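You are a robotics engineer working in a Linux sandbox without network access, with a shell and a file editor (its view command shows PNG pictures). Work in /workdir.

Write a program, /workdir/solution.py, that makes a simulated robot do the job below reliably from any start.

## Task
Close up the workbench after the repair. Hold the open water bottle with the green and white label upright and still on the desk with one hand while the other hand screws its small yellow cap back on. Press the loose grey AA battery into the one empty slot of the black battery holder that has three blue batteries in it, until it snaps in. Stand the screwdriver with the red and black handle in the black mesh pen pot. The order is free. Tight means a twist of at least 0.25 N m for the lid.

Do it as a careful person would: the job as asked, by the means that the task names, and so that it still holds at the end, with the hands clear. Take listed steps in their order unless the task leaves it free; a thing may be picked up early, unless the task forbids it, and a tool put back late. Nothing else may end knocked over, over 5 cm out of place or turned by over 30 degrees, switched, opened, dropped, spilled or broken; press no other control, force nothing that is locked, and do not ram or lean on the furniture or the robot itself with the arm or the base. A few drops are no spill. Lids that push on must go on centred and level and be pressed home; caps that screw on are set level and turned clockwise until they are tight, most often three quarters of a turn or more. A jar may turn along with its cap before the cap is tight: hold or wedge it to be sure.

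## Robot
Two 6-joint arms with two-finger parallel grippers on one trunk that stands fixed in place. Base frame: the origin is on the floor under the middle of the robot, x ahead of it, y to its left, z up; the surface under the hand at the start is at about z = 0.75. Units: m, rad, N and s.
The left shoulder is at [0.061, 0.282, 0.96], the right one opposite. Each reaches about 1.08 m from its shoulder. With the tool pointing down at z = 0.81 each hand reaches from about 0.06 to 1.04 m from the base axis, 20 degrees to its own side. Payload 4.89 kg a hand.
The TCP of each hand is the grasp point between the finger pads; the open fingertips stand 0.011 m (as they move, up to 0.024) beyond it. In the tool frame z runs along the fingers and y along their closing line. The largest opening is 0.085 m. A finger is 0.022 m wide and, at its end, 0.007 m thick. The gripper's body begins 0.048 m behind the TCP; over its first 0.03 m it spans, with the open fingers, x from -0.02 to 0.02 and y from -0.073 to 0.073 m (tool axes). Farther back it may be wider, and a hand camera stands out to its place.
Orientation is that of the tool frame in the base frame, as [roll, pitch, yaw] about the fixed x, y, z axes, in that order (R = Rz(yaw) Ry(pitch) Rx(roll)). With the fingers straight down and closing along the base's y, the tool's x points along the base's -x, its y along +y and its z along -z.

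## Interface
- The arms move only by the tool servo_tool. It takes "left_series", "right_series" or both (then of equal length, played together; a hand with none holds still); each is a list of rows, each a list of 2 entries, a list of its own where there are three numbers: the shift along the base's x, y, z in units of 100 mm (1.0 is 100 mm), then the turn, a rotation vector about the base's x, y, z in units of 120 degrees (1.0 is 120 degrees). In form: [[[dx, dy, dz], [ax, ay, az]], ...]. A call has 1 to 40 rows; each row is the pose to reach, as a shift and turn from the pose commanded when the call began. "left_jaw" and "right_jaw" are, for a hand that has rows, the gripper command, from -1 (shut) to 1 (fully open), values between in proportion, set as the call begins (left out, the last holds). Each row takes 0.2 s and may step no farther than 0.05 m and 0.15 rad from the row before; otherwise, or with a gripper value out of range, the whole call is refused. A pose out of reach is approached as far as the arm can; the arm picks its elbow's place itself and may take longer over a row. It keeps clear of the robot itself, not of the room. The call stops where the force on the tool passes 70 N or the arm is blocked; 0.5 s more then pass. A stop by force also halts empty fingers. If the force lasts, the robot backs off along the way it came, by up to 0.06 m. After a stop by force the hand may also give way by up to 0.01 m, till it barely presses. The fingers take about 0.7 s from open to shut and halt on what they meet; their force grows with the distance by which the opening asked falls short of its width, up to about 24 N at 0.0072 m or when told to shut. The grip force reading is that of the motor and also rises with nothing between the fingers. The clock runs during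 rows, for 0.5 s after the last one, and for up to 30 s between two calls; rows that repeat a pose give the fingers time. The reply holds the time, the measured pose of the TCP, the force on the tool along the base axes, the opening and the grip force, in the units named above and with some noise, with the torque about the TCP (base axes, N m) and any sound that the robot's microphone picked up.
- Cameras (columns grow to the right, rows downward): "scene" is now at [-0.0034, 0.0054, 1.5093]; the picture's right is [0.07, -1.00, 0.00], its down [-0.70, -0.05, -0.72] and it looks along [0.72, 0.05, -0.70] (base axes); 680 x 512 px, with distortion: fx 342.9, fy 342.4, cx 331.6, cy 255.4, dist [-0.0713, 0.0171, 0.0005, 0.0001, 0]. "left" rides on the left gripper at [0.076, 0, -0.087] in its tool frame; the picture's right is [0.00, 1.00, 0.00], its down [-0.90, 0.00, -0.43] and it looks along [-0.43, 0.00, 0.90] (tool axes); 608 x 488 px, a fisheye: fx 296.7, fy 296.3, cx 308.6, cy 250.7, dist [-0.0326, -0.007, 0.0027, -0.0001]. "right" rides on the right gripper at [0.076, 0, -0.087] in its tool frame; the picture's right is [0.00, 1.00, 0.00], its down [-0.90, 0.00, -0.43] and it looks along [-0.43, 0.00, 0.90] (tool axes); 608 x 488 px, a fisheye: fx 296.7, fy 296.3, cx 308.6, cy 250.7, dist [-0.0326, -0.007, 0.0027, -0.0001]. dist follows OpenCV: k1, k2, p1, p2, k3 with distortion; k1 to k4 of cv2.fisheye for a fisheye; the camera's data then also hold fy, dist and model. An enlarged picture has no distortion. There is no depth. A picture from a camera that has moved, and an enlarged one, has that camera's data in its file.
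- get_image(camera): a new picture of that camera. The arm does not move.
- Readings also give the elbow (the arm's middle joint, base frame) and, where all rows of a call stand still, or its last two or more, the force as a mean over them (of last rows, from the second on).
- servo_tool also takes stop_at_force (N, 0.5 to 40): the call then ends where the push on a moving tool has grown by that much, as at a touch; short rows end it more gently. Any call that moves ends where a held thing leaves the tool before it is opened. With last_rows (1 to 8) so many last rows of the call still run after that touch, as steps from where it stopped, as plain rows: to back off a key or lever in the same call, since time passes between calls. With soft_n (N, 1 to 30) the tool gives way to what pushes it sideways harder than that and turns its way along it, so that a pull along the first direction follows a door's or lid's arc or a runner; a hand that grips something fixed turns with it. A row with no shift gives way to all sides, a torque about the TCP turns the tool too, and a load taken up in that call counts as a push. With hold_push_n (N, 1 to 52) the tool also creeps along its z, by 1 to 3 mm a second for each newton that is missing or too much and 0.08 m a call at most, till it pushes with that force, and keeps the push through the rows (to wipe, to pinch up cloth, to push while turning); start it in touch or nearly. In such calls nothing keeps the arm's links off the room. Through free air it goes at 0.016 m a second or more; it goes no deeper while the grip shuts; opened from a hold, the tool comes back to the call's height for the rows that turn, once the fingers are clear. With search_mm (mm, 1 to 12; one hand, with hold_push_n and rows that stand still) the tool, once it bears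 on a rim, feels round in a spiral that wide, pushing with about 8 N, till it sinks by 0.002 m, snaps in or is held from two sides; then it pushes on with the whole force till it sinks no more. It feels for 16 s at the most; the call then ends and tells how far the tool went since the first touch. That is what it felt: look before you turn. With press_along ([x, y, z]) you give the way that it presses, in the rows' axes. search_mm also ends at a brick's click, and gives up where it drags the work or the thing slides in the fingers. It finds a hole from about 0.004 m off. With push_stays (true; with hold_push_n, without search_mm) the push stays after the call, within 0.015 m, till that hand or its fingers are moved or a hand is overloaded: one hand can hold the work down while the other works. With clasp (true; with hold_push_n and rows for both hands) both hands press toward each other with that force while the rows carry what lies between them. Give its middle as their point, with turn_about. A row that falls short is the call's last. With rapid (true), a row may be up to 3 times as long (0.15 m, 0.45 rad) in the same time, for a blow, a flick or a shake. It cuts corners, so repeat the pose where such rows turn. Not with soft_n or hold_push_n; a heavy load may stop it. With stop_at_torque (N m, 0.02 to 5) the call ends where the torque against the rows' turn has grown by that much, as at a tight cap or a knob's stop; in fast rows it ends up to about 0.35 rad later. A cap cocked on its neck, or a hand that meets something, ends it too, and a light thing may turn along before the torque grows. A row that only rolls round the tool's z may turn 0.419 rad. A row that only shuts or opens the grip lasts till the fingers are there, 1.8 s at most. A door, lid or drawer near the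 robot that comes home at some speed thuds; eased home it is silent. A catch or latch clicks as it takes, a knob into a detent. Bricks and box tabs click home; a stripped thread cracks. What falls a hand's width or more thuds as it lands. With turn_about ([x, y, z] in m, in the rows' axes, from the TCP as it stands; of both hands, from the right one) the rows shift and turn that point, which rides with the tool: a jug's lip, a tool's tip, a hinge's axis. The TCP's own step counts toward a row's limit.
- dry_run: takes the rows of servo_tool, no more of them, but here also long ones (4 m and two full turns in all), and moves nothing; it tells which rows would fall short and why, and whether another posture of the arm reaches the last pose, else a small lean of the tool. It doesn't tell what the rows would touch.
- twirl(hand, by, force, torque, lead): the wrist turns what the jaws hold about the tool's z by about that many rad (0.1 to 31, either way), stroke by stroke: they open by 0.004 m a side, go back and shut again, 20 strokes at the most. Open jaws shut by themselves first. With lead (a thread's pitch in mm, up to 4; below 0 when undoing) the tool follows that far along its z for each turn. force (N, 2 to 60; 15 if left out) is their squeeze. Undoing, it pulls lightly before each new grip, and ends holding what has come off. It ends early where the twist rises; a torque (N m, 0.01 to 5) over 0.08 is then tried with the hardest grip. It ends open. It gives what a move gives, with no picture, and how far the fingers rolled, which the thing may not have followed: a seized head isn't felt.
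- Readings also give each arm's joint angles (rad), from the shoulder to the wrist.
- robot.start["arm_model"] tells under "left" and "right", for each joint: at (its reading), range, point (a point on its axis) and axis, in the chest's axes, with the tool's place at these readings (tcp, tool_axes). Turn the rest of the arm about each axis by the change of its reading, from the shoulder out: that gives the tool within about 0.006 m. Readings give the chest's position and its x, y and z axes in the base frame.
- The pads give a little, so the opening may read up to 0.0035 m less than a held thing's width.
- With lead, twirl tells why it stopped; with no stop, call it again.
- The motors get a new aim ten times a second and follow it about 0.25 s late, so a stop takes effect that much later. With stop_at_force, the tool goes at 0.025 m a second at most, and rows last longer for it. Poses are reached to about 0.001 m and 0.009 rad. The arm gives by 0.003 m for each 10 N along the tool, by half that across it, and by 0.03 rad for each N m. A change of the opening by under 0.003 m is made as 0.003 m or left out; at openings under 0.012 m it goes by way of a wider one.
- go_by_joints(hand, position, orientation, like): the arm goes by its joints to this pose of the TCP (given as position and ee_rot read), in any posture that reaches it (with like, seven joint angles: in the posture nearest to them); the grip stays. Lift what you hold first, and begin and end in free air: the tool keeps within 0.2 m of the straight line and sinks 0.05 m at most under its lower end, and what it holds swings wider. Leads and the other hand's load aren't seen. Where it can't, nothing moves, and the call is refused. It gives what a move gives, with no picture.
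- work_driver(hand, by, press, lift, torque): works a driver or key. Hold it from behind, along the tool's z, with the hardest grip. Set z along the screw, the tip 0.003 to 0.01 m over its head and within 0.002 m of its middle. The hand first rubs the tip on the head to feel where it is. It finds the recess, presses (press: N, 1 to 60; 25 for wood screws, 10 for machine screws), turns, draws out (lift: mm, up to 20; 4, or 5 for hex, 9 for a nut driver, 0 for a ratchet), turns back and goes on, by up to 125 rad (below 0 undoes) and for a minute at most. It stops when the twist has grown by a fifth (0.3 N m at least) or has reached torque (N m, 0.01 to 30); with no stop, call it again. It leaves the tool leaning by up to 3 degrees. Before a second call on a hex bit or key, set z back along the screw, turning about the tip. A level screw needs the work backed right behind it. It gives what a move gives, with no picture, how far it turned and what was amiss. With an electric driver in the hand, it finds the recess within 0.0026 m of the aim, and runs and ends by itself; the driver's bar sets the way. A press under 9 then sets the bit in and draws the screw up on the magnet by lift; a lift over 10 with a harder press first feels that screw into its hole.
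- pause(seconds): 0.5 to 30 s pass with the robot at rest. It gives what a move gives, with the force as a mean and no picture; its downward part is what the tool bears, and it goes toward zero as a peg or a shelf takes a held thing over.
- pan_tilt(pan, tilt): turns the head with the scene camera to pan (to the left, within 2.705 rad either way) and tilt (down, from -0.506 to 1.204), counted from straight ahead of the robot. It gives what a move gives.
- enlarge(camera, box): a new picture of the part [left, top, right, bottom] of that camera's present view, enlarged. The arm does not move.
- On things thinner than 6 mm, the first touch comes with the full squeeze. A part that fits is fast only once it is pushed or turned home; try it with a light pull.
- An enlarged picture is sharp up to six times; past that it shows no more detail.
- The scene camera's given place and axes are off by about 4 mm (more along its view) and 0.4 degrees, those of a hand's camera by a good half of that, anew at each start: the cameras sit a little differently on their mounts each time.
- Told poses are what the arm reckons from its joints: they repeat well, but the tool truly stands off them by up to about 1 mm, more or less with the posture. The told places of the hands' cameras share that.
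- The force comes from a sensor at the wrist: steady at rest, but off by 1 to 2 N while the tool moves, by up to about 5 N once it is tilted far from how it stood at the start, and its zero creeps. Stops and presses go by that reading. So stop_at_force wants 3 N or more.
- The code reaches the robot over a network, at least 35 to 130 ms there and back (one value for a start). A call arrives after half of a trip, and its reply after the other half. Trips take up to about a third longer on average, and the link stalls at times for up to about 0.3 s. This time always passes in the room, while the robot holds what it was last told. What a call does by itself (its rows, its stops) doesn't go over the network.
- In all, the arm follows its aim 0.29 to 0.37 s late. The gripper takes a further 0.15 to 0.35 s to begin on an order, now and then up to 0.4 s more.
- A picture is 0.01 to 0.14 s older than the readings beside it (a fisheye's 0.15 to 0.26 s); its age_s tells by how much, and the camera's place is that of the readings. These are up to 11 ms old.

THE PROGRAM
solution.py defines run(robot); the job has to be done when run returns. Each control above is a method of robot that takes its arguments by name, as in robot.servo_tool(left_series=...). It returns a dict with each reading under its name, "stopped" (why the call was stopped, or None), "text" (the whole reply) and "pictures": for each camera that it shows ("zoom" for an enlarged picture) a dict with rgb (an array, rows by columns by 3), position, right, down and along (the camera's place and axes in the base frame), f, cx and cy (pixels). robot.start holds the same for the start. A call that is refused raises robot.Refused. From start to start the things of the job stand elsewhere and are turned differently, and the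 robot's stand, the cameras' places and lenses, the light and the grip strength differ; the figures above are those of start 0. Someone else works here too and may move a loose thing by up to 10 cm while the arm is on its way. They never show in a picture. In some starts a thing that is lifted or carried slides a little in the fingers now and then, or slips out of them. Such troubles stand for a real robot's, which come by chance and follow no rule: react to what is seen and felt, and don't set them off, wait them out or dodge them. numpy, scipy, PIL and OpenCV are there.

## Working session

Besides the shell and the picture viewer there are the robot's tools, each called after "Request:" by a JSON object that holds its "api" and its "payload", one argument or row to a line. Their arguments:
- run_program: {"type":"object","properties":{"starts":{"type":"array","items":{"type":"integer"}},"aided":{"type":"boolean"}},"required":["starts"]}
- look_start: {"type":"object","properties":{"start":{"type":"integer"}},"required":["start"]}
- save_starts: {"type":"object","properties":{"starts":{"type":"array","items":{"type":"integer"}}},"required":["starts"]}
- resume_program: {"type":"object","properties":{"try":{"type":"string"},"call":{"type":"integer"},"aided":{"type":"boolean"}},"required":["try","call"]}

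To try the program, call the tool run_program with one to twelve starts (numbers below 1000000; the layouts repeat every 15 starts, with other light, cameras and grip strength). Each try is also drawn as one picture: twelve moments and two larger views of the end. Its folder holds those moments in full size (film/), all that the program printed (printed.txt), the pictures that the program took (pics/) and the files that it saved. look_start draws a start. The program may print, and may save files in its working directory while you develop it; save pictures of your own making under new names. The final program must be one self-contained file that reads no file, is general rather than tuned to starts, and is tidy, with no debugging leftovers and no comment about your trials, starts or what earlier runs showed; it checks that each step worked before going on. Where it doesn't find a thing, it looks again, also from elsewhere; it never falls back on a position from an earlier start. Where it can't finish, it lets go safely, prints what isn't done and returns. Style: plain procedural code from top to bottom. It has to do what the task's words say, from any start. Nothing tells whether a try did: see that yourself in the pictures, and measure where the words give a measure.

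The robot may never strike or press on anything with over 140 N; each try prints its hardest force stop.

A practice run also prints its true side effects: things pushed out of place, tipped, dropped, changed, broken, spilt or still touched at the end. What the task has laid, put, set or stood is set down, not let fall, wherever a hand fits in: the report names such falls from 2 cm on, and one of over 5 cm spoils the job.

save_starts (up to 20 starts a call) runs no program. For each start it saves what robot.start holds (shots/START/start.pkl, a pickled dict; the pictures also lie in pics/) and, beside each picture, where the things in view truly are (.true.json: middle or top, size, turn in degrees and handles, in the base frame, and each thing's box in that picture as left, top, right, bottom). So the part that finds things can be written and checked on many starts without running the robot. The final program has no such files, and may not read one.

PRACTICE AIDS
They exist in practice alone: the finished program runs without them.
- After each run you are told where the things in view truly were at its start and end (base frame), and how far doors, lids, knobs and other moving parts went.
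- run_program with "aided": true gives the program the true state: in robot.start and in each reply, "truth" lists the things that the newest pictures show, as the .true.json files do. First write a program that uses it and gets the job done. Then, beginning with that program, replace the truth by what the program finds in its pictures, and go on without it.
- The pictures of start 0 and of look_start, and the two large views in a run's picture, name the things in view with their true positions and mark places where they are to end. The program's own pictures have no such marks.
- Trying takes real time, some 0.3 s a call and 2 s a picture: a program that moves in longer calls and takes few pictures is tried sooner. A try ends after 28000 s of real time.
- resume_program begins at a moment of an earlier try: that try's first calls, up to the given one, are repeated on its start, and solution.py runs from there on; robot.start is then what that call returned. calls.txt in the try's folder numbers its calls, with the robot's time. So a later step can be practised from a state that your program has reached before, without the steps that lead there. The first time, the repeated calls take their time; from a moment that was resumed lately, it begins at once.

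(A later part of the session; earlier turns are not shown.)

```bash
cd /workdir; ./build.sh final; wc -l solution.py; awk 'length>120' solution.py | wc -l; python -m pyflakes solution.py 2>&1 | head; cat build.sh; ls
```

```text
1593 solution.py
1593 solution.py
0
python3.13: No module named pyflakes
#!/bin/sh
cd /workdir
cat dev/p1_base.py dev/p2_cam.py dev/p3_see.py dev/p3_track.py dev/p3_look.py dev/p4_jobs.py > dev/core.py
if [ "$1" = final ]; then cp dev/core.py solution.py; else cat dev/core.py dev/shadow.py $2 > solution.py; fi
python -m py_compile solution.py && wc -l solution.py
__pycache__
build.sh
dev
dev_old1
pics
runs
shots
solution.py
start0
```

```bash
cd /workdir; sed -n 1,420p solution.py
```

```text
"""Close up the workbench: cap the bottle, fit the battery, stand the screwdriver in the pot."""

import cv2
import numpy as np
from scipy.optimize import least_squares
from scipy.spatial.transform import Rotation

# ---------------------------------------------------------------- sizes (m) and state

HANDS = ("left", "right")
SIDE = {"left": 1.0, "right": -1.0}
OTHER = {"left": "right", "right": "left"}
UP = np.array([0.0, 0.0, 1.0])
FULL_OPENING = 0.085
JOINT_LOW = np.array([-2.967, -1.658, 0.035, -1.152, 0.0, -3.054])
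JOINT_HIGH = np.array([2.967, 1.955, 2.785, 4.765, 2.967, 3.054])  # the elbow stops short, where the arm meets itself
MAST = np.array([[-0.03, 0.0, 0.04, 1.0]])  # the pole that bears the head: x, y, radius and height

BOTTLE_RADIUS, BOTTLE_HEIGHT = 0.032, 0.213
CAP_RADIUS, CAP_HEIGHT = 0.016, 0.013
CELL_RADIUS, CELL_LENGTH = 0.0072, 0.050
POT_RADIUS, POT_HEIGHT = 0.040, 0.098
DRIVER_LENGTH, HANDLE_RADIUS = 0.144, 0.0095
CLUTTER_HEIGHT = 0.21

state = {}   # the robot, its latest reading, what is known of the desk and the cameras' corrections
things = {}  # where each thing of the job was last seen: its middle "at" and its "axis"
loose = []   # the things that still stand or lie free on the desk
held = {}    # what each hand carries: its "name", and its "at" and "axis" in the tool's frame


def require(condition, complaint):
    if not condition:
        raise RuntimeError(complaint)


# ---------------------------------------------------------------- geometry


def vec(*values):
    return np.array(values, float)


def unit(v):
    return v / np.linalg.norm(v)


def heading(angle):
    return vec(np.cos(angle), np.sin(angle), 0.0)


def bearing(v):
    return np.arctan2(v[1], v[0])


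def level_distance(a, b):
    return np.linalg.norm((a - b)[:2])


def at_height(point, height):
    """The point over or under the given one that lies this high above the desk."""
    return vec(point[0], point[1], state["desk"] + height)


def turn(axis, angle):
    return Rotation.from_rotvec(axis * angle).as_matrix()


def tool_frame(camera_side, lean=0.0):
    """Fingers down with the camera toward a bearing; a positive lean lifts the camera's side."""
    x = heading(camera_side) * np.cos(lean) + UP * np.sin(lean)
    z = heading(camera_side) * np.sin(lean) - UP * np.cos(lean)
    return np.column_stack([x, np.cross(z, x), z])


def finger_reach(opening):
    """How far the fingertips stand beyond the TCP; the linkage pushes them out as it shuts."""
    return 0.024 - 0.92 * (0.057 - np.sqrt(0.057 ** 2 - (opening / 2 - 0.005) ** 2))


# ---------------------------------------------------------------- the arms and their clearance


def arm_posture(hand, p, frame):
    """The six joint angles and the corners of the arm at a pose, or None out of reach."""
    s, along = SIDE[hand], frame[:, 2]
    shoulder = vec(0.06, 0.42 * s, 0.96)
    wrist = p - 0.242 * along
    spread = level_distance(wrist, shoulder)
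    if spread < 0.14:
        return None
    swing = bearing(wrist - shoulder) + s * np.arcsin(0.134 / spread)
    ahead, across = heading(swing), heading(swing + np.pi / 2)
    pitch = np.arctan2(-along @ ahead, -along[2])
    link = ahead * np.cos(pitch) - UP * np.sin(pitch)
    fore = wrist - 0.1 * link + 0.134 * s * across
    out, rise = (fore - shoulder) @ ahead, fore[2] - shoulder[2]
    fold = (out ** 2 + rise ** 2 - 0.425 ** 2 - 0.392 ** 2) / (2 * 0.425 * 0.392)
    if abs(fold) > 1:
        return None
    bend = np.arccos(fold)
    lift = np.arctan2(out, rise) - np.arctan2(0.392 * np.sin(bend), 0.425 + 0.392 * np.cos(bend))
    joints = vec(-s * swing, lift, bend, lift + bend - pitch,
                 np.arccos(np.clip(-s * along @ across, -1, 1)),
                 np.arctan2(-s * link @ frame[:, 1], -link @ frame[:, 0]))
    elbow = shoulder + 0.425 * (ahead * np.sin(lift) + UP * np.cos(lift))
    inward = -0.135 * s * across
    return joints, [shoulder, shoulder + inward, elbow + inward, elbow, fore, fore + inward, wrist]


def frame_of(hand, joints):
    """The tool's orientation at these joint angles."""
    s = SIDE[hand]
    return (turn(UP, -s * joints[0]) @ turn(vec(0, 1, 0), joints[1] + joints[2] - joints[3])
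            @ turn(vec(s, 0, 0), joints[4] - np.pi / 2) @ turn(UP, s * joints[5]) @ tool_frame(np.pi))


def hand_balls(p, frame, opening):
    """The fingers (first four rows), gripper, camera and wrist as rows of x, y, z and radius."""
    half = opening / 2
    balls = [[x, s * (half + 0.003), finger_reach(opening) - 0.007, 0.007]
             for s in (1, -1) for x in (0.005, -0.005)]
    for s in (1, -1):
        balls += [[0, s * (half + 0.008), -0.008, 0.014], [0, s * (half + 0.014), -0.030, 0.020],
                  [0, s * (0.036 + 0.4 * half), -0.052, 0.020], [0, s * (0.046 + 0.2 * half), -0.070, 0.020],
                  [0, s * 0.018, -0.078, 0.030]]
    balls += [[0, 0, z, 0.041] for z in np.arange(-0.105, -0.27, -0.026)]
    balls += [[0.082, 0, -0.101, 0.026], [0.055, 0, -0.120, 0.016]]
    balls = np.array(balls, float)
    balls[:, :3] = p + balls[:, :3] @ frame.T
    return balls


def arm_balls(corners):
    """The links as rows of x, y, z and radius, from the shoulder out; the motors' housings overhang their corners."""
    links = zip(corners, corners[1:], (0, 0, 0.035, 0, 0.025, 0.028), (0.06, 0.052, 0.062, 0.041, 0.045, 0.047),
                (3, 10, 3, 11, 4, 3))
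    return np.vstack([np.c_[np.linspace(a + overhang * unit(a - b), b, count), np.full(count, radius)]
                      for a, b, overhang, radius, count in links])


def load_balls(hand, p, frame):
    """What a hand carries as rows of x, y, z and radius."""
    if hand not in held:
        return np.zeros((0, 4))
    half, radius = {"cap": (0.0, 0.018), "battery": (0.018, 0.009), "screwdriver": (0.063, 0.011)}[held[hand]["name"]]
    middles = held[hand]["at"] + np.linspace(-half, half, 7)[:, None] * held[hand]["axis"]
    return np.c_[p + middles @ frame.T, np.full(7, radius)]


def body_balls(hand, p, frame, opening):
    posture = arm_posture(hand, p, frame)
    links = [arm_balls(posture[1])] if posture else []
    return np.vstack([hand_balls(p, frame, opening), *links, load_balls(hand, p, frame)])


def posts(ignore):
    """The loose things on the desk as upright cylinders: rows of x, y, radius and height."""
    shapes = {"bottle": [(0, 0.033, 0.15), (0, 0.027, 0.175), (0, 0.019, 0.219)],
              "pot": [(0, 0.042, 0.10)] + [(0, 0.06, 0.14)] * state["potted"], "cap": [(0, 0.017, 0.025)],
              "battery": [(along, 0.009, 0.015) for along in (-0.018, -0.006, 0.006, 0.018)],
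              "screwdriver": [(along, 0.012, 0.02) for along in np.linspace(-0.063, 0.063, 8)]}
    rows = []
    for name, thing in things.items():
        if name in shapes and name not in ignore:
            for along, radius, height in shapes[name]:
                middle = thing["at"] + along * thing["axis"]
                rows.append([middle[0], middle[1], radius, height])
    return np.array(rows).reshape(-1, 4)


def gap_to_posts(balls, cylinders):
    out = np.linalg.norm(balls[:, None, :2] - cylinders[:, :2], axis=2) - cylinders[:, 2]
    over = balls[:, None, 2] - state["desk"] - cylinders[:, 3]
    gaps = np.hypot(np.maximum(out, 0), np.maximum(over, 0)) + np.minimum(np.maximum(out, over), 0)
    return np.min(gaps - balls[:, 3:], initial=1.0)


def gap_between(balls, others):
    return np.min(np.linalg.norm(balls[:, None, :3] - others[:, :3], axis=2) - balls[:, 3:] - others[:, 3])


def surroundings(hand, ignore=(), alone=False):
    """What a hand has to keep clear of: the loose things, the clutter behind them, the other arm (alone: at home)."""
    other = OTHER[hand]
    return {"posts": posts(ignore), "back": state["back"],
            "other": body_balls(other, *(home_pose(other) if alone else pose(other)), reading(other, "opening"))}


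def clearance(hand, p, frame, opening, around):
    """The least room (m) that the arm has at a pose; being near a joint's limit or a barred posture counts too."""
    posture = arm_posture(hand, p, frame)
    if posture is None:
        return -1.0
    joints, corners = posture
    gripper, arm = hand_balls(p, frame, opening), arm_balls(corners)
    carried = load_balls(hand, p, frame)
    outer = np.vstack([gripper, arm[16:], carried])
    over_desk = outer[:, 2] - state["desk"]
    before, above = around["back"] - outer[:, 0], over_desk - CLUTTER_HEIGHT
    to_clutter = np.hypot(np.maximum(before, 0), np.maximum(above, 0)) + np.minimum(np.maximum(before, above), 0)
    stand = np.maximum(outer[:, 0] - 0.18, over_desk - 0.06)
    pedestal = np.array([[*corners[0][:2], 0.065, corners[0][2] + 0.06 - state["desk"]]])
    return min(0.25 * np.min(np.minimum(joints - JOINT_LOW, JOINT_HIGH - joints) - [0, 0, 0.03, 0.03, 0.2, 0.03]),
               gap_to_posts(outer, around["posts"]),
               np.min(to_clutter - outer[:, 3]),
               np.min(stand - outer[:, 3]),
               np.min(gripper[14:, 2] - gripper[14:, 3]) - state["desk"],
               np.min(arm[:, 2] - arm[:, 3]) - state["desk"],
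               gap_to_posts(arm, MAST),
               gap_to_posts(np.vstack([gripper, arm[24:]]), pedestal),
               gap_between(np.vstack([gripper, arm[28:]]), arm[:10]),
               gap_between(gripper[:14], arm[:27]) - 0.035,
               gap_between(gripper[-2:], arm[:27]) - 0.02,
               min([0.25 * np.abs(joints - barred).max() - 0.03 for barred in state["barred"][hand]], default=1.0),
               gap_between(np.vstack([gripper, arm, carried]), around["other"]))


# ---------------------------------------------------------------- moving


def command(name, **arguments):
    reply = getattr(state["robot"], name)(**arguments)
    if "left_position" in reply:
        state["reading"] = reply
    return reply


def reading(hand, name):
    return np.array(state["reading"][hand + "_" + name], float)


def pose(hand):
    return reading(hand, "position"), Rotation.from_euler("xyz", reading(hand, "ee_rot")).as_matrix()


def play(hand, poses, **options):
    """Send poses as rows, in as many calls as it takes; tells what stopped them, if anything did."""
    for first in range(0, len(poses), 28):
        p0, frame0 = pose(hand)
        rows = [[((p - p0) / 0.1).tolist(),
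                 (Rotation.from_matrix(frame @ frame0.T).as_rotvec() / np.radians(120)).tolist()]
                for p, frame in poses[first:first + 28]]
        stopped = command("servo_tool", **{hand + "_series": rows}, **options)["stopped"]
        if stopped:
            return stopped
    return None


def go(hand, poses, **options):
    """Go through poses to the last, and fail if something stops the arm."""
    stopped = play(hand, poses + poses[-1:], **options)
    require(not stopped, f"the {hand} hand was stopped: {stopped}")


def confirm_arrival(hand, p, frame):
    """Fail if the hand is not where it was sent, and bar that posture from later plans."""
    if np.linalg.norm(pose(hand)[0] - p) > 0.007:
        state["barred"][hand] += (arm_posture(hand, p, frame) or [])[:1]
        require(False, f"the {hand} hand fell short")


def straight(start, end, step):
    """Poses along the line between two poses, the end included."""
    spin = Rotation.from_matrix(end[1] @ start[1].T).as_rotvec()
    count = int(max(np.linalg.norm(end[0] - start[0]) / step, np.linalg.norm(spin) / 0.08)) + 1
    return [(start[0] + (end[0] - start[0]) * k / count, turn(spin, k / count) @ start[1])
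            for k in range(1, count + 1)]


def sweep(hand, start, end, step):
    """Like straight, but the tool turns the way round that its joints allow."""
    postures = arm_posture(hand, *start), arm_posture(hand, *end)
    if None in postures:
        return None
    first, change = postures[0][0], postures[1][0] - postures[0][0]
    spin = abs(change[0]) + abs(change[1] + change[2] - change[3]) + abs(change[4]) + abs(change[5])
    count = int(max(np.linalg.norm(end[0] - start[0]) / step, spin / 0.1)) + 1
    return [(start[0] + (end[0] - start[0]) * k / count, frame_of(hand, first + change * k / count))
            for k in range(1, count + 1)]


def move(hand, p, frame=None, step=0.02):
    """Go straight to a pose."""
    go(hand, straight(pose(hand), (p, pose(hand)[1] if frame is None else frame), step))


def settle(hand, p, frame):
    """Go straight to a pose, gently, and trim away what the arm falls short of it; fail at a touch."""
    for _ in range(3):
        go(hand, straight(pose(hand), (p, frame), 0.012), stop_at_force=6.0)
        confirm_arrival(hand, p, frame)
        here, facing = pose(hand)
        if np.linalg.norm(here - p) < 0.0006 and Rotation.from_matrix(facing @ frame.T).magnitude() < 0.008:
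            break


def feel_towards(hand, p, force=4.0, step=0.002):
    """Creep toward a point; True if the hand touched something on the way. An arm that is blocked goes back."""
    start = pose(hand)
    stopped = play(hand, straight(start, (p, start[1]), step), stop_at_force=force)
    if not stopped:
        confirm_arrival(hand, p, start[1])
    elif "blocked" in stopped:
        move(hand, *start)
        require(False, f"the {hand} arm was blocked")
    return bool(stopped)


def hold_still(hand, rows=3, **options):
    return command("servo_tool", **{hand + "_series": [[[0, 0, 0], [0, 0, 0]]] * rows}, **options)


def set_jaw(hand, opening):
    """Ask for an opening; gives the one that the fingers reach."""
    hold_still(hand, 2, **{hand + "_jaw": float(np.clip(2 * opening / FULL_OPENING - 1, -1, 1))})
    return float(reading(hand, "opening"))


def in_reach(hand, spot, height):
    """The point this high over a spot, drawn toward the shoulder where the lifted arm could not get there."""
    shoulder = vec(0.06, 0.42 * SIDE[hand], 0.0)
    return at_height(shoulder + (spot - shoulder) * min(1.0, 0.79 / level_distance(spot, shoulder)), height)


def home_pose(hand):
    return vec(0.44, 0.46 * SIDE[hand], state["desk"] + 0.40), tool_frame(np.pi)


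def route(hand, start, end, opening, around, step):
    """The lowest way between two poses that leaves enough room: its least room and its poses."""
    ends = [clearance(hand, *place, opening, around) for place in (start, end)]
    wanted = min(0.025, min(ends) - 0.003)
    best = (-np.inf, None)
    for by_home in (False, True):
        for height in (-np.inf, 0.10, 0.16, 0.22, 0.28, 0.34, 0.40):
            raised = [(vec(p[0], p[1], max(p[2], state["desk"] + height)), frame) for p, frame in (start, end)]
            stops = [start, raised[0]] + [home_pose(hand)] * by_home + [raised[1], end]
            legs = [sweep(hand, a, b, step) for a, b in zip(stops, stops[1:]) if b[0] is not a[0]]
            if None in legs:
                continue
            poses = [place for leg in legs for place in leg]
            postures = [arm_posture(hand, *place) for place in [start] + poses]
            if None in postures or np.abs(np.diff([joints for joints, _ in postures], axis=0)).max() > 0.6:
                continue
            room = min(clearance(hand, *place, opening, around) for place in poses)
            if room >= wanted:
                return max(room, 0.0), poses
            if room > best[0]:
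                best = (room, poses)
    return best


def travel(hand, p, frame, ignore=()):
    """Go to a pose round or over whatever stands in the way."""
    room, poses = route(hand, pose(hand), (p, frame), float(reading(hand, "opening")),
                        surroundings(hand, ignore), 0.02 if hand in held else 0.03)
    require(room >= 0, f"the {hand} hand has no clear way")
    go(hand, poses)
    confirm_arrival(hand, p, frame)


def go_home(hand):
    travel(hand, *home_pose(hand))


def withdraw(hand, distance):
    p, frame = pose(hand)
    move(hand, p - distance * frame[:, 2], step=0.012)


def choose(hand, options, opening, around):
    """Of options (cost, poses), the one that best trades room against cost: its worth, room and poses."""
    best = (-np.inf, -1.0, None)
    for cost, poses in sorted(options, key=lambda option: option[0]):
        room, worth = 0.03, 0.03 - cost
        for place in poses:
            if worth <= best[0]:
                break
            room = min(room, clearance(hand, *place, opening, around))
            worth = room - cost - (room <= 0)
        if worth > best[0]:
            best = (worth, room, poses)
    return best


def wrist_cost(hand, p, frame):
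    """A slight liking for postures with the wrist near the middle of its range."""
    posture = arm_posture(hand, p, frame)
    return 1.0 if posture is None else 0.0005 * abs(posture[0][5]) + 0.002 * abs(np.cos(posture[0][4]))


# ---------------------------------------------------------------- cameras

LENS_PLACE = vec(0.076, 0.0, -0.087)
LENS_AXES = np.array([[0.0, 1.0, 0.0], [-0.9022, 0.0, -0.4311], [-0.4311, 0.0, 0.9022]]).T


def mounted(view, mount):
    """A view with its camera shifted and turned a little, in the camera's own axes."""
    return dict(view, eye=view["eye"] + view["axes"] @ mount[:3], axes=view["axes"] @ turn(mount[3:], 1.0))


def project(view, points):
    local = (points - view["eye"]) @ view["axes"]
    return local[..., :2] / np.maximum(local[..., 2:], 1e-3) * view["f"] + view["centre"]


def rays(view, pixels):
    flat = (pixels - view["centre"]) / view["f"]
    return np.concatenate([flat, np.ones_like(flat[..., :1])], axis=-1) @ view["axes"].T


def on_level(view, pixels, z):
    """Where the rays through these pixels meet a level plane."""
    way = rays(view, pixels)
    return view["eye"] + way * (z - view["eye"][2]) / np.minimum(way[..., 2:], -1e-3)


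def enlarged(camera, middle, half):
```

```bash
cd /workdir; sed -n 420,900p solution.py
```

```text
def enlarged(camera, middle, half):
    height, width = state["robot"].start["pictures"][camera]["rgb"].shape[:2]
    half = int(np.clip(half, 30, height / 2 - 1))
    u, v = int(np.clip(middle[0], half, width - half)), int(np.clip(middle[1], half, height - half))
    picture = command("enlarge", camera=camera, box=[u - half, v - half, u + half, v + half])["pictures"]["zoom"]
    return {"rgb": np.asarray(picture["rgb"]), "camera": camera, "eye": np.array(picture["position"]),
            "axes": np.column_stack([picture["right"], picture["down"], picture["along"]]),
            "f": picture["f"], "centre": vec(picture["cx"], picture["cy"])}


def hand_view(hand, point, radius):
    """An enlarged picture, from where the hand is, of a ball round a point."""
    p, frame = pose(hand)
    lens = state["robot"].start["pictures"][hand]
    local = (frame.T @ (point - p) - LENS_PLACE) @ LENS_AXES
    off_axis = np.arctan2(np.linalg.norm(local[:2]), local[2])
    middle = vec(lens["cx"], lens["cy"]) + lens["f"] * off_axis * unit(local[:2] + 1e-9)
    view = enlarged(hand, middle, lens["f"] * np.arctan(radius / np.linalg.norm(local)))
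    return mounted(dict(view, eye=p + frame @ LENS_PLACE, axes=frame @ LENS_AXES), state["mount"][hand])


def head_view(point, radius):
    """Turn the head to a point and take an enlarged picture of a ball round it."""
    lens = state["robot"].start["pictures"]["scene"]
    way = point - np.array(lens["position"])
    dip = np.arctan2(-way[2], np.linalg.norm(way[:2]))
    tilt = min(dip, 1.2)
    command("pan_tilt", pan=float(bearing(way)), tilt=float(tilt))
    middle = vec(lens["cx"], lens["cy"] + lens["f"] * np.tan(dip - tilt))
    return enlarged("scene", middle, lens["f"] * radius / np.linalg.norm(way))


def sample(view, image, points):
    """An image's values where these points show; NaN outside the picture."""
    pixels = project(view, points).astype(np.float32).reshape(len(points), -1, 2)
    return cv2.remap(image, pixels, None, cv2.INTER_LINEAR, borderValue=np.nan).reshape(points.shape[:-1])


def level_grid(middle, count, pitch, height):
    """Points on a level plane, count of them to each side of the middle: rows along y, columns along x."""
    xs, ys = np.meshgrid(*[np.arange(-count, count + 1) * pitch] * 2)
    return at_height(middle, height) + np.dstack([xs, ys, 0 * xs])


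def level_map(view, image, middle, count, pitch, height):
    """An image laid flat on such a plane."""
    blur = 0.35 * pitch * view["f"] / np.linalg.norm(at_height(middle, height) - view["eye"])
    return sample(view, cv2.GaussianBlur(image, (0, 0), blur), level_grid(middle, count, pitch, height))


def grain_matches(views, middle):
    """Where patches of the desk's grain show in pairs of views: rows of the two views and the two pixels."""
    grid, flats, found = level_grid(middle, 480, 0.0007, 0.0), [], []
    for view in views:
        flat = sample(view, np.log(view["rgb"].astype(np.float32).sum(axis=2) + 20), grid)
        flats.append(cv2.GaussianBlur(flat, (0, 0), 1.0) - cv2.GaussianBlur(flat, (0, 0), 4.0))
    for first, second in zip(*np.triu_indices(len(views), 1)):
        for row, column in np.mgrid[48:913:32, 48:913:32].reshape(2, -1).T:
            patch = flats[first][row - 22:row + 23, column - 22:column + 23]
            window = flats[second][row - 46:row + 47, column - 46:column + 47]
            if grid[row, column, 0] > state["back"] - 0.015 or np.isnan(patch.sum() + window.sum()):
                continue
            fits = cv2.matchTemplate(window, patch, cv2.TM_CCOEFF_NORMED)
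            _, best, _, (u, v) = cv2.minMaxLoc(fits)
            if best > 0.6 and 0 < min(u, v) and max(u, v) < 48:
                before, after = vec(fits[v, u - 1], fits[v - 1, u]), vec(fits[v, u + 1], fits[v + 1, u])
                shift = vec(u, v) - 24 + (before - after) / (2 * (before + after - 2 * best) - 1e-9)
                found.append([first, second, *project(views[first], grid[row, column]),
                              *project(views[second], grid[row, column] + 0.0007 * vec(*shift, 0))])
    return np.array(found).reshape(-1, 6)


def fit_mount(views, middle):
    """How a hand's camera sits off its nominal place, from views of the desk that have to agree."""
    pairs = grain_matches(views, middle)
    usual = np.repeat([0.003, 0.005], 3)

    def misfit(size):
        gaps = np.zeros((len(pairs), 3))
        for index, view in enumerate(views):
            for side, sign in ((0, 1), (1, -1)):
                rows = pairs[:, side] == index
                pixels = pairs[rows, 2 + 2 * side:4 + 2 * side]
                gaps[rows] += sign * on_level(mounted(view, size * usual), pixels, state["desk"])
        return np.append(gaps[:, :2] / 0.0005, 0.1 * np.sqrt(len(pairs) + 100) * size)

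    rough = least_squares(misfit, np.zeros(6), loss="soft_l1").x
    return least_squares(misfit, rough, loss="cauchy").x * usual


# ---------------------------------------------------------------- finding things in a picture

WOOD = vec(0.27, -0.10)  # the desk's red and blue against its green, as logarithms


def ramp(values, zero, one):
    return np.clip((values - zero) / (one - zero), 0, 1)


def light_and_hue(view, blur):
    """The logarithms of a picture's green, and of its red and blue against that, less the camera's cast."""
    logs = np.log(cv2.GaussianBlur(view["rgb"].astype(np.float32), (0, 0), blur) + 6)
    return logs[..., 1], logs[..., ::2] - logs[..., 1:2] - np.float32(state["cast"][view["camera"]])


def desk_grid():
    return level_grid(vec(0.5, 0.0, 0.0), 350, 0.002, 0.0)


def grain_hues(view):
    """The hue at each point of the desk's grid that shows streaks along the desk, as wood does; else NaN."""
    grid = desk_grid()
    light = sample(view, light_and_hue(view, 0.8)[0], grid)
    across, along = [np.nan_to_num(cv2.Sobel(light, -1, *way)) ** 2 for way in ((1, 0), (0, 1))]
    streaks = cv2.GaussianBlur((across - along) / (across + along + 0.002), (0, 0), 5)
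    hue = light_and_hue(view, 3)[1]
    return np.dstack([np.where(streaks > 0.3, sample(view, hue[..., k].copy(), grid), np.nan) for k in (0, 1)])


def balance(views):
    """Take a camera's colour cast from the bare wood in its pictures."""
    hues, wood = np.vstack([grain_hues(view)[::3, ::3].reshape(-1, 2) for view in views]), WOOD
    for radius in (0.2, 0.14, 0.10, 0.08, 0.06):
        wood = np.median(np.vstack([wood, hues[np.linalg.norm(hues - wood, axis=1) < radius]]), axis=0)
    state["cast"][views[0]["camera"]] += wood - WOOD


def colours(view):
    """Maps of how much each pixel has of the colours that tell the things apart."""
    if "colours" not in view:
        light, hue = light_and_hue(view, 0.8)
        a, b = hue[..., 0], hue[..., 1]
        green = ramp(-(a + b) / 2, -0.05, 0.08) * ramp(a, 0.28, 0.16)
        plain = ramp(a, 0.5, 0.4) * ramp(b, -0.36, -0.26) * ramp(b, 0.2, 0.12)
        view["colours"] = {
            "yellow": ramp(b, -0.3, -0.65) * ramp(a, 0.65, 0.5) * ramp(a, -0.2, -0.05),
            "tinged": ramp(b, -0.12, -0.5) * ramp(a, 0.65, 0.5) * ramp(a, -0.2, -0.05),
            "red": ramp(a, 0.5, 0.8) * ramp(b, -0.45, -0.25),
            "blue": ramp(b, -0.1, 0.4) * ramp(a, 0.9, 0.7),
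            "olive": ramp(abs(a - 0.05), 0.14, 0.06) * ramp(abs(b + 0.14), 0.18, 0.1) * ramp(light, 5.4, 5.1),
            "green": green, "plain": plain,
            "pale": np.maximum(plain * ramp(a - b, 0.4, 0.25), green),
            "grey": np.maximum(ramp(a - b, 0.6, 0.0), 0.8 * green),
            "dark": ramp(light, 5.5, 1.8)}
    return view["colours"]


def ring(inner, outer):
    return lambda u, v, slant: np.minimum(np.hypot(u, v) - inner, outer - np.hypot(u, v))


def boxes(*limits):
    return lambda u, v, slant: np.max([np.min([u - u0, u1 - u, v - v0, v1 - v], axis=0)
                                       for u0, u1, v0, v1 in limits], axis=0)


def round_wheel(inner, outer):
    """A band between two distances from the outline that the cap has on its side, seen at a slant."""
    def shape(u, v, slant):
        w = np.linspace(-16, 16, 17)[:, None, None]
        out = np.maximum(abs(u - slant[0] * w) - 6.5, np.hypot(v - slant[1] * w, w) - 16).min(axis=0)
        return np.minimum(out - inner, outer - out)
    return shape


def stripes(half_length, half_width, *middles):
    return [(-half_length, half_length, v - half_width, v + half_width) for v in middles]


# What each thing looks like, in mm along its axis (u) and to the left of it (v). Each mark is
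# a colour, a height over the desk, where it is, where it is not, and the least contrast that counts.
# The holder's middle is its empty slot, and its axis points to that slot's plus end.
# The "wheel" is the cap on its side, the "hollow" is what the cap shows when it is upside down,
# and the "stray" is the battery seen from afar, on whatever it has fallen.
BLUE_CELLS = (14.9, -14.9, -29.8)
END_WALLS = [(25.5, 28, -36, 21), (-28, -25.5, -36, 21)]
MARKS = {
    "cap": [("yellow", 7, ring(-9, 17.5), ring(19, 28), 0.3), ("plain", 3, ring(23, 34), ring(-9, 14), 0.3)],
    "wheel": [("yellow", 16, round_wheel(-30, 0), round_wheel(1.5, 5), 0.3),
              ("plain", 16, round_wheel(6, 16), round_wheel(-30, -2), 0.3)],
    "hollow": [("dark", 13, ring(10.5, 13), ring(14, 15.4), 0.03)],
    "bottle": [("tinged", 200, ring(13.3, 16), ring(17.5, 24), 0.15),
               ("tinged", 200, ring(13.3, 16), ring(-9, 8), 0.15), ("pale", 90, ring(-9, 30), None, 0.2)],
    "capped": [("yellow", 210, ring(-9, 17), ring(19, 26), 0.3), ("pale", 90, ring(24, 30), None, 0.2)],
    "pot": [("grey", 4, ring(-9, 38), ring(42, 48), 0.1), ("dark", 96, ring(38.3, 40.5), ring(42, 45), 0.025),
            ("pale", 4, ring(-9, 36), None, 0.2)],
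    "screwdriver": [("red", 15, boxes((-55, -22, -6, 6)),
                     boxes((-85, -60, -9, 9), (-18, -15, -9, 9), (-2, 20, -9, 9)), 0.1),
                    ("dark", 10, boxes((-70, -15, -9.5, 9.5), (-15, 4, -7, 7)),
                     boxes((-70, 4, 12, 17), (-70, 4, -17, -12), (-83, -73, -9, 9), (6, 16, -9, 9)), 0.05),
                    ("grey", 9, boxes((8, 70, -1.5, 1.5)), boxes((8, 70, 3, 6), (8, 70, -6, -3)), 0.06),
                    ("grey", 9, boxes((8, 22, -1.5, 1.5)), boxes((-87, -76, -1.5, 1.5)), 0.03)],
    "battery": [("green", 11, boxes(*stripes(24, 7, 0)), boxes(*stripes(34, 3, 12, -12)), 0.05),
                ("grey", 7, boxes(*stripes(24, 7.2, 0)), boxes(*stripes(24, 2.7, 10.3, -10.3)), 0.08),
                ("grey", 13, boxes((14, 24.5, -4, 4), (-24.5, -14, -4, 4)),
                 boxes((24.5, 32, -4, 4), (-32, -24.5, -4, 4)), 0.08),
                ("plain", 0, ring(30, 40), None, 0.2)],
    "stray": [("olive", 12, boxes(*stripes(24, 6.5, 0)), boxes(*stripes(24, 3, 11, -11)), 0.3),
              ("olive", 12, boxes(*stripes(24, 6.5, 0)), boxes((26, 34, -6.5, 6.5), (-34, -26, -6.5, 6.5)), 0.3)],
    "holder": [("dark", 16, boxes(*stripes(23, 7, 0)), boxes(*stripes(24, 4.5, *BLUE_CELLS)), 0.04),
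               ("dark", 14, boxes(*stripes(24, 1.2, 22.4, 7.4, -7.4, -22.4, -37.2)),
                boxes(*stripes(24, 4.5, *BLUE_CELLS)), 0.04),
               ("dark", 17, boxes(*END_WALLS), boxes(*stripes(24, 4.5, *BLUE_CELLS)), 0.04),
               ("blue", 16, boxes(*stripes(24.5, 6.5, *BLUE_CELLS)), boxes(*stripes(23, 6, 0), *END_WALLS), 0.08)]}
SPAN = {"cap": 0.035, "wheel": 0.04, "hollow": 0.016, "bottle": 0.031, "capped": 0.031, "pot": 0.049,
        "screwdriver": 0.087, "battery": 0.041, "stray": 0.036, "holder": 0.05}
TURNS = {"wheel": 180, "screwdriver": 360, "battery": 180, "stray": 180, "holder": 360}
LEAST_FIT = {"cap": 0.55, "wheel": 0.65, "hollow": 0.35, "bottle": 0.18, "capped": 0.42, "pot": 0.2,
             "screwdriver": 0.25, "battery": 0.25, "stray": 0.35, "holder": 0.19}
MIDDLE_HEIGHT = {"cap": CAP_HEIGHT / 2, "wheel": CAP_RADIUS, "bottle": 0.2, "capped": 0.2, "pot": 0.05,
                 "screwdriver": HANDLE_RADIUS, "battery": CELL_RADIUS, "stray": 0.011, "holder": 0.01}


def mean_and_spread(flat, area):
    kernel = (area / area.sum()).astype(np.float32)
    mean = cv2.filter2D(flat, -1, kernel)
    return mean, np.maximum(cv2.filter2D(flat ** 2, -1, kernel) - mean ** 2, 0)


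def matches(view, look, middle, reach, pitch, angles, count=1):
    """The best fits (0 to 1) of a thing's marks within reach of a point, each with its place and angle."""
    cells, border = int(reach / pitch), int(SPAN[look] / pitch) + 1
    flats = [level_map(view, colours(view)[colour], middle, cells + border, pitch, height / 1000)
             for colour, height, *_ in MARKS[look]]
    allowed = cv2.blur(np.isfinite(flats[0]).astype(np.float32), (border + 1, border + 1)) > 0.99
    if look not in ("holder", "stray"):
        allowed &= level_grid(middle, cells + border, pitch, 0.0)[..., 0] < state["back"] + 0.025
    flats = np.nan_to_num(flats)
    xs, ys = np.meshgrid(*[np.arange(-border, border + 1) * pitch * 1000] * 2)
    fits = np.array([allowed] * len(angles), np.float32)
    for fit, angle in zip(fits, angles):
        u, v = xs * np.cos(angle) + ys * np.sin(angle), ys * np.cos(angle) - xs * np.sin(angle)
        slant = turn(UP, -angle) @ (view["eye"] - middle) / (view["eye"] - middle)[2]
        for flat, (_, _, inside, outside, least) in zip(flats, MARKS[look]):
            (high, spread), (low, other) = [mean_and_spread(flat, ramp(shape(u, v, slant), -500 * pitch, 500 * pitch))
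                                            if shape else (0, 0) for shape in (inside, outside)]
            fit *= np.maximum(high - low, 0) / np.sqrt((high - low) ** 2 + 2 * (spread + other) + least ** 2)
    fits = fits[:, border:-border, border:-border]
    best, found = fits.max(axis=0), []
    for _ in range(count):
        _, peak, _, (column, row) = cv2.minMaxLoc(best)
        at = middle + pitch * vec(column - cells, row - cells, 0)
        found.append((peak, at, angles[fits[:, row, column].argmax()]))
        cv2.circle(best, (column, row), int(0.02 / pitch), 0, -1)
    return found


def green_print(view, bar):
    """How closely (up to 1) the fine light and dark on a bar goes with green, as in the battery's print."""
    along, across = np.mgrid[-0.02:0.02:0.0003, -0.005:0.005:0.0003][..., None]
    points = bar["at"] + along * bar["axis"] + across * np.cross(UP, bar["axis"])
    light, hue = light_and_hue(view, 0.8)
    flats = [sample(view, image, points) for image in (light, -hue.mean(axis=2))]
    return np.corrcoef([(flat - cv2.GaussianBlur(flat, (0, 0), 4)).ravel() for flat in flats])[0, 1]


def look_of(name, axis):
    """The marks by which a thing that lies with this axis is known."""
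    if name == "cap" and abs(axis[2]) < 0.5:
        return "wheel"
    return "capped" if name == "bottle" and "cap" not in loose else name


def detect(view, name, middle, reach, look=None):
    """The best find of a thing within reach of a point: how sure it is (1 is enough), and its place and axis."""
    if look is None:
        looks = sorted({look_of(name, axis) for axis in (UP, heading(0.0))})
        return max((detect(view, name, middle, reach, look) for look in looks), key=lambda find: find[0])
    turns, angles = look in TURNS, -np.radians(np.arange(0, TURNS.get(look, 1), 10))
    found = matches(view, look, middle, reach, 0.0022 if turns else 0.0015, angles, 4)
    if look == "wheel":
        found = matches(view, look, found[0][1], 0.008, 0.0015, angles)
    for pitch, spread in ((0.001, 2.5), (0.0004, 0.8)):
        swings = np.radians(spread * np.arange(-2 * turns, 2 * turns + 1))
        found = [max((matches(view, look, at, 4.5 * pitch, pitch, angle + swings)[0]
                      for fit, at, angle in found if fit >= 0.3 * found[0][0]), key=lambda find: find[0])]
    fit, at, angle = found[0]
    axis = heading(angle) if turns else UP
    if name in ("cap", "battery") and name in things and axis @ things[name]["axis"] < 0:
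        axis = -axis
    return fit / LEAST_FIT[look], {"at": at_height(at, MIDDLE_HEIGHT[look]), "axis": axis}


# ---------------------------------------------------------------- following a thing in the fingers

# The part of each thing that is watched, as a cylinder (its ends along the axis and its radius),
# and the colour difference that shows its outline or its print whatever the light.
WATCHED = {"cap": (-CAP_HEIGHT / 2, CAP_HEIGHT / 2, CAP_RADIUS, (0, 1, -1)),
           "battery": (-0.025, 0.025, CELL_RADIUS, (0, 1, -1)),
           "screwdriver": (-0.062, -0.002, 0.009, (1, -1, 0))}
USUAL_SLIDE = vec(0.004, 0.004, 0.12, 0.3)  # along x, along z, swing, roll about its own axis


def edges(view, name, blur):
    """The edges of a thing's colour in a picture, all brought to about one strength."""
    tint = view["rgb"].astype(np.float32) @ np.float32(WATCHED[name][3])
    band = cv2.GaussianBlur(tint, (0, 0), blur) - cv2.GaussianBlur(tint, (0, 0), 2.5 * blur)
    return band / np.sqrt(cv2.GaussianBlur(band ** 2, (0, 0), 3 * blur) + 30.0)


def in_tool(view, p, frame):
    return dict(view, eye=frame.T @ (view["eye"] - p), axes=frame.T @ view["axes"])


def watched_points(view, name, thing):
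    """Where the picture's rays meet a held thing; of the plain cap, only those along its outline."""
    first, last, radius, _ = WATCHED[name]
    height, width = view["rgb"].shape[:2]
    ways = rays(view, np.mgrid[0:width:4, 0:height:4].reshape(2, -1).T.astype(float))
    depths = (thing["at"] - view["eye"]) @ view["axes"][:, 2] + np.arange(-0.05, 0.05, 0.0005)
    offsets = (view["eye"] - thing["at"] + ways[:, None] * depths[:, None]).astype(np.float32)
    along = offsets @ thing["axis"]
    out = np.linalg.norm(np.cross(offsets, thing["axis"]), axis=2) - radius
    rounded = (out + along - last) / np.sqrt(2) + 0.0016
    outside = np.max([out, first - along, along - last, rounded], axis=0)
    nearest = outside.min(axis=1)
    step, used = (outside < 0).argmax(axis=1), nearest < -0.001
    if name == "cap":
        step, used = outside.argmin(axis=1), abs(nearest + 0.0003) < 0.0012
    return (thing["at"] + offsets[np.arange(len(ways)), step])[used, None]


def slid(points, slide):
    """Points of a held thing after it slid along the pads and swung about the closing line at the fingertips."""
    pivot = vec(0, 0, 0.018)
    return (points - pivot) @ turn(vec(0, 1, 0), slide[2]).T + pivot + vec(slide[0], 0, slide[1])


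def slide_between(before, after, name, thing):
    """How a held thing has slid between two pictures, and how well (up to 1) they then agree."""
    points = watched_points(before, name, thing)
    tries = np.mgrid[-2.5:2.6:0.2, -1.5:1.6:1.5, -1.5:1.6:1.5, -2:2.1:0.5].reshape(4, -1).T
    for blur in (6.0, 4.0) if name == "screwdriver" else (4.0, 2.5, 1.6):
        wanted, seen = sample(before, edges(before, name, blur), points).ravel(), edges(after, name, blur)

        def misfit(size):
            rolled = thing["at"] + (points - thing["at"]) @ turn(thing["axis"], size[3] * USUAL_SLIDE[3]).T
            found = sample(after, seen, slid(rolled, size * USUAL_SLIDE)).ravel()
            return np.append(np.nan_to_num(found - wanted, nan=1.0) / np.sqrt(len(points)), 0.1 * size)

        def slopes(size):
            return np.column_stack([(misfit(size + step) - misfit(size - step)) / 0.04 for step in 0.02 * np.eye(4)])

        tries = [least_squares(misfit, size, slopes, max_nfev=15).x
                 for size in sorted(tries, key=lambda size: np.sum(misfit(size) ** 2))[:4]]
    size = min(tries, key=lambda size: np.sum(misfit(size) ** 2))
    return size * USUAL_SLIDE, 1 - np.sum(misfit(size) ** 2) / (2 * np.nanvar(wanted))


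def rim_darkness(view, end, outward):
    """How plainly an end of the battery has the dark rim that only its minus end has round the metal."""
    across = unit(np.cross(UP, outward))
    angles = np.radians(np.arange(-110, 111, 10))[:, None]
    spokes = np.sin(angles) * across + np.cos(angles) * np.cross(across, outward)
    circles = np.array([radius * spokes for radius in (0.0042, 0.0063, 0.0082)])
    light = np.log(cv2.GaussianBlur(view["rgb"][..., 0].astype(np.float32), (0, 0), 0.7) + 6)
    contrasts = []
    for out, aside in np.mgrid[-0.003:0.0031:0.00015, -0.002:0.0021:0.0003].reshape(2, -1).T:
        metal, rim, beside = sample(view, light, end + out * outward + aside * across + circles)
        contrasts.append(np.percentile(np.nan_to_num(np.minimum(metal, beside) - rim), 30))
    return max(contrasts)


# ---------------------------------------------------------------- looking round the desk

ANY_SIDE = np.radians(np.arange(0, 360, 20))
LOOK_HEIGHT = 0.36


def look_down(hand, spot, sides=ANY_SIDE):
    """Hold the hand high over a spot, or as near as it can, its camera toward one of these bearings; take a picture."""
    facing, options = pose(hand)[1][:, 0], []
    for aside in (0.0, 0.06, 0.12, 0.18):
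        p = in_reach(hand, spot + vec(0, aside * SIDE[hand], 0), LOOK_HEIGHT)
        for frame in map(tool_frame, sides):
            cost = wrist_cost(hand, p, frame) + 0.002 * (1 - facing @ frame[:, 0]) + 0.3 * aside
            options.append((cost, [(p, frame)]))
    _, room, poses = choose(hand, options, FULL_OPENING, surroundings(hand))
    require(room > 0, f"the {hand} hand cannot get over the desk there")
    travel(hand, *poses[0])
    return hand_view(hand, at_height(spot, 0.0), 0.27)


def tour(x, ys, swings=(0.0,)):
    """Wide pictures from a row of places, each taken by the hand on that side; yields each with its place."""
    for hand in HANDS:
        mine = [y for y in ys if (y > np.mean(ys)) == (hand == "left")]
        for index, y in enumerate(sorted(mine, key=lambda y: -y * SIDE[hand])):
            swing = swings[index % len(swings)] * SIDE[hand]
            yield look_down(hand, vec(x, y, 0), [np.pi + swing]), vec(x, y, 0)
        go_home(hand)


def map_desk(views):
    """From the bare wood: where the clutter begins, how far the free strip runs and where things can be laid."""
    grid = desk_grid()
    seen = np.sum([np.isfinite(sample(view, np.float32(view["rgb"][..., 1]), grid)) for view in views], axis=0)
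    wooden = np.sum([np.linalg.norm(grain_hues(view) - WOOD, axis=2) < 0.1 for view in views], axis=0)
    wood = wooden / np.maximum(seen, 1)
    share = wood.sum(axis=0) / np.maximum((seen > 0).sum(axis=0), 250)
    fullest = np.convolve(share, np.ones(51), "same").argmax()
    require(share[fullest] > 0.3, "the desk was not found")
    bare = share > 0.45 * np.median(share[max(fullest - 25, 0):fullest + 26])
    front, end = fullest - np.argmin(bare[fullest::-1]), fullest + np.argmin(bare[fullest:]) - 2
    rows = np.flatnonzero(wood[:, front:end].mean(axis=1) > 0.4)
    require(len(rows) > 150 and end - front > 60, "the desk has no free stretch")
    state.update(back=grid[0, end, 0], strip=(grid[rows[0], 0, 1] + 0.14, grid[rows[-1], 0, 1] - 0.07),
                 bare=grid[rows[0] + 30:rows[-1] - 30:17, front + 30:end - 25:15].reshape(-1, 3))


def best_finds(looks, names, reach=0.27):
    """Note the surest find of each thing in these views; gives the names of those not found."""
    sureness = dict.fromkeys(names, 1.0)
    for view, spot in looks:
        for name in names:
            if sureness[name] < 1.7:
                sure, thing = detect(view, name, spot, reach)
                if sure > sureness[name]:
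                    sureness[name], things[name] = sure, thing
    return [name for name in names if sureness[name] == 1.0]


def strip_tour(depth, swings):
    return list(tour(state["back"] - depth, np.linspace(*state["strip"], 6), swings))


def search_further(names):
    """Look for things that the first tour missed: with the head, then along the strip's front and back."""
    if names:
        spots = [vec(state["back"] - 0.17, y, state["desk"]) for y in np.linspace(*state["strip"], 4)]
        names = best_finds([(head_view(spot, 0.22), spot) for spot in spots], names)
    for depth, swings in ((0.24, (0.7, -0.7)), (0.04, (-0.7, 0.7))):
        if names:
            names = best_finds(strip_tour(depth, swings), names)
    for name in names:
        print(f"The {name} was not found.")


def survey():
    """Learn the cameras' casts and mounts, the desk's free strip and the places of the loose things."""
    first = [view for view, _ in tour(0.44, (0.40, 0.13, -0.13, -0.40))]
    for hand in HANDS:
        balance([view for view in first if view["camera"] == hand])
    map_desk(first)
    balance([head_view(vec(state["back"] - 0.17, 0.0, state["desk"]), 0.22)])
    looks = strip_tour(0.15, (0.0, 1.2, -1.2))
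    for hand in HANDS:
        mine = [(view, spot) for view, spot in looks if view["camera"] == hand]
        views = [view for view in first if view["camera"] == hand] + [view for view, _ in mine]
        state["mount"][hand] = fit_mount(views, np.mean([spot for _, spot in mine], axis=0))
    looks = [(mounted(view, state["mount"][view["camera"]]), spot) for view, spot in looks]
    search_further(best_finds(looks, loose))


def find_holder():
    """Go over the clutter, row by row, till the holder shows."""
    for depth, swing in ((0.2, 0.0), (0.05, 0.6), (0.22, -0.6)):
        for look in tour(state["back"] + depth, (0.36, 0.12, -0.12, -0.36), (swing,)):
            if not best_finds([look], ["holder"]):
                return go_home(look[0]["camera"])
    require(False, "the battery holder was not found")


def find_stray(hand, spot):
    """Look round a spot from three sides for the battery, also among the clutter; None if it does not show."""
    for side in (np.pi, np.pi / 2, -np.pi / 2):
        view = look_down(hand, spot, side + vec(0, 0.5, -0.5))
        for _, at, _ in matches(view, "stray", spot, 0.27, 0.0022, np.radians(np.arange(0, 180, 10)), 4):
            sure, bar = detect(view, "battery", at, 0.005, "stray")
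            if sure > 1 and green_print(hand_view(hand, bar["at"], 0.1), bar) > 0.6:
                return bar
    return None


def glance(view, name):
    """Bring a thing's place up to date if this wide picture shows it, there or moved; tells if it does."""
    for reach in (0.08 if name == "screwdriver" else 0.01, 0.14):  # both ends of its handle have to compete
        sure, thing = detect(view, name, things[name]["at"], reach)
        if sure > 1:
            things[name] = thing
            return True
```

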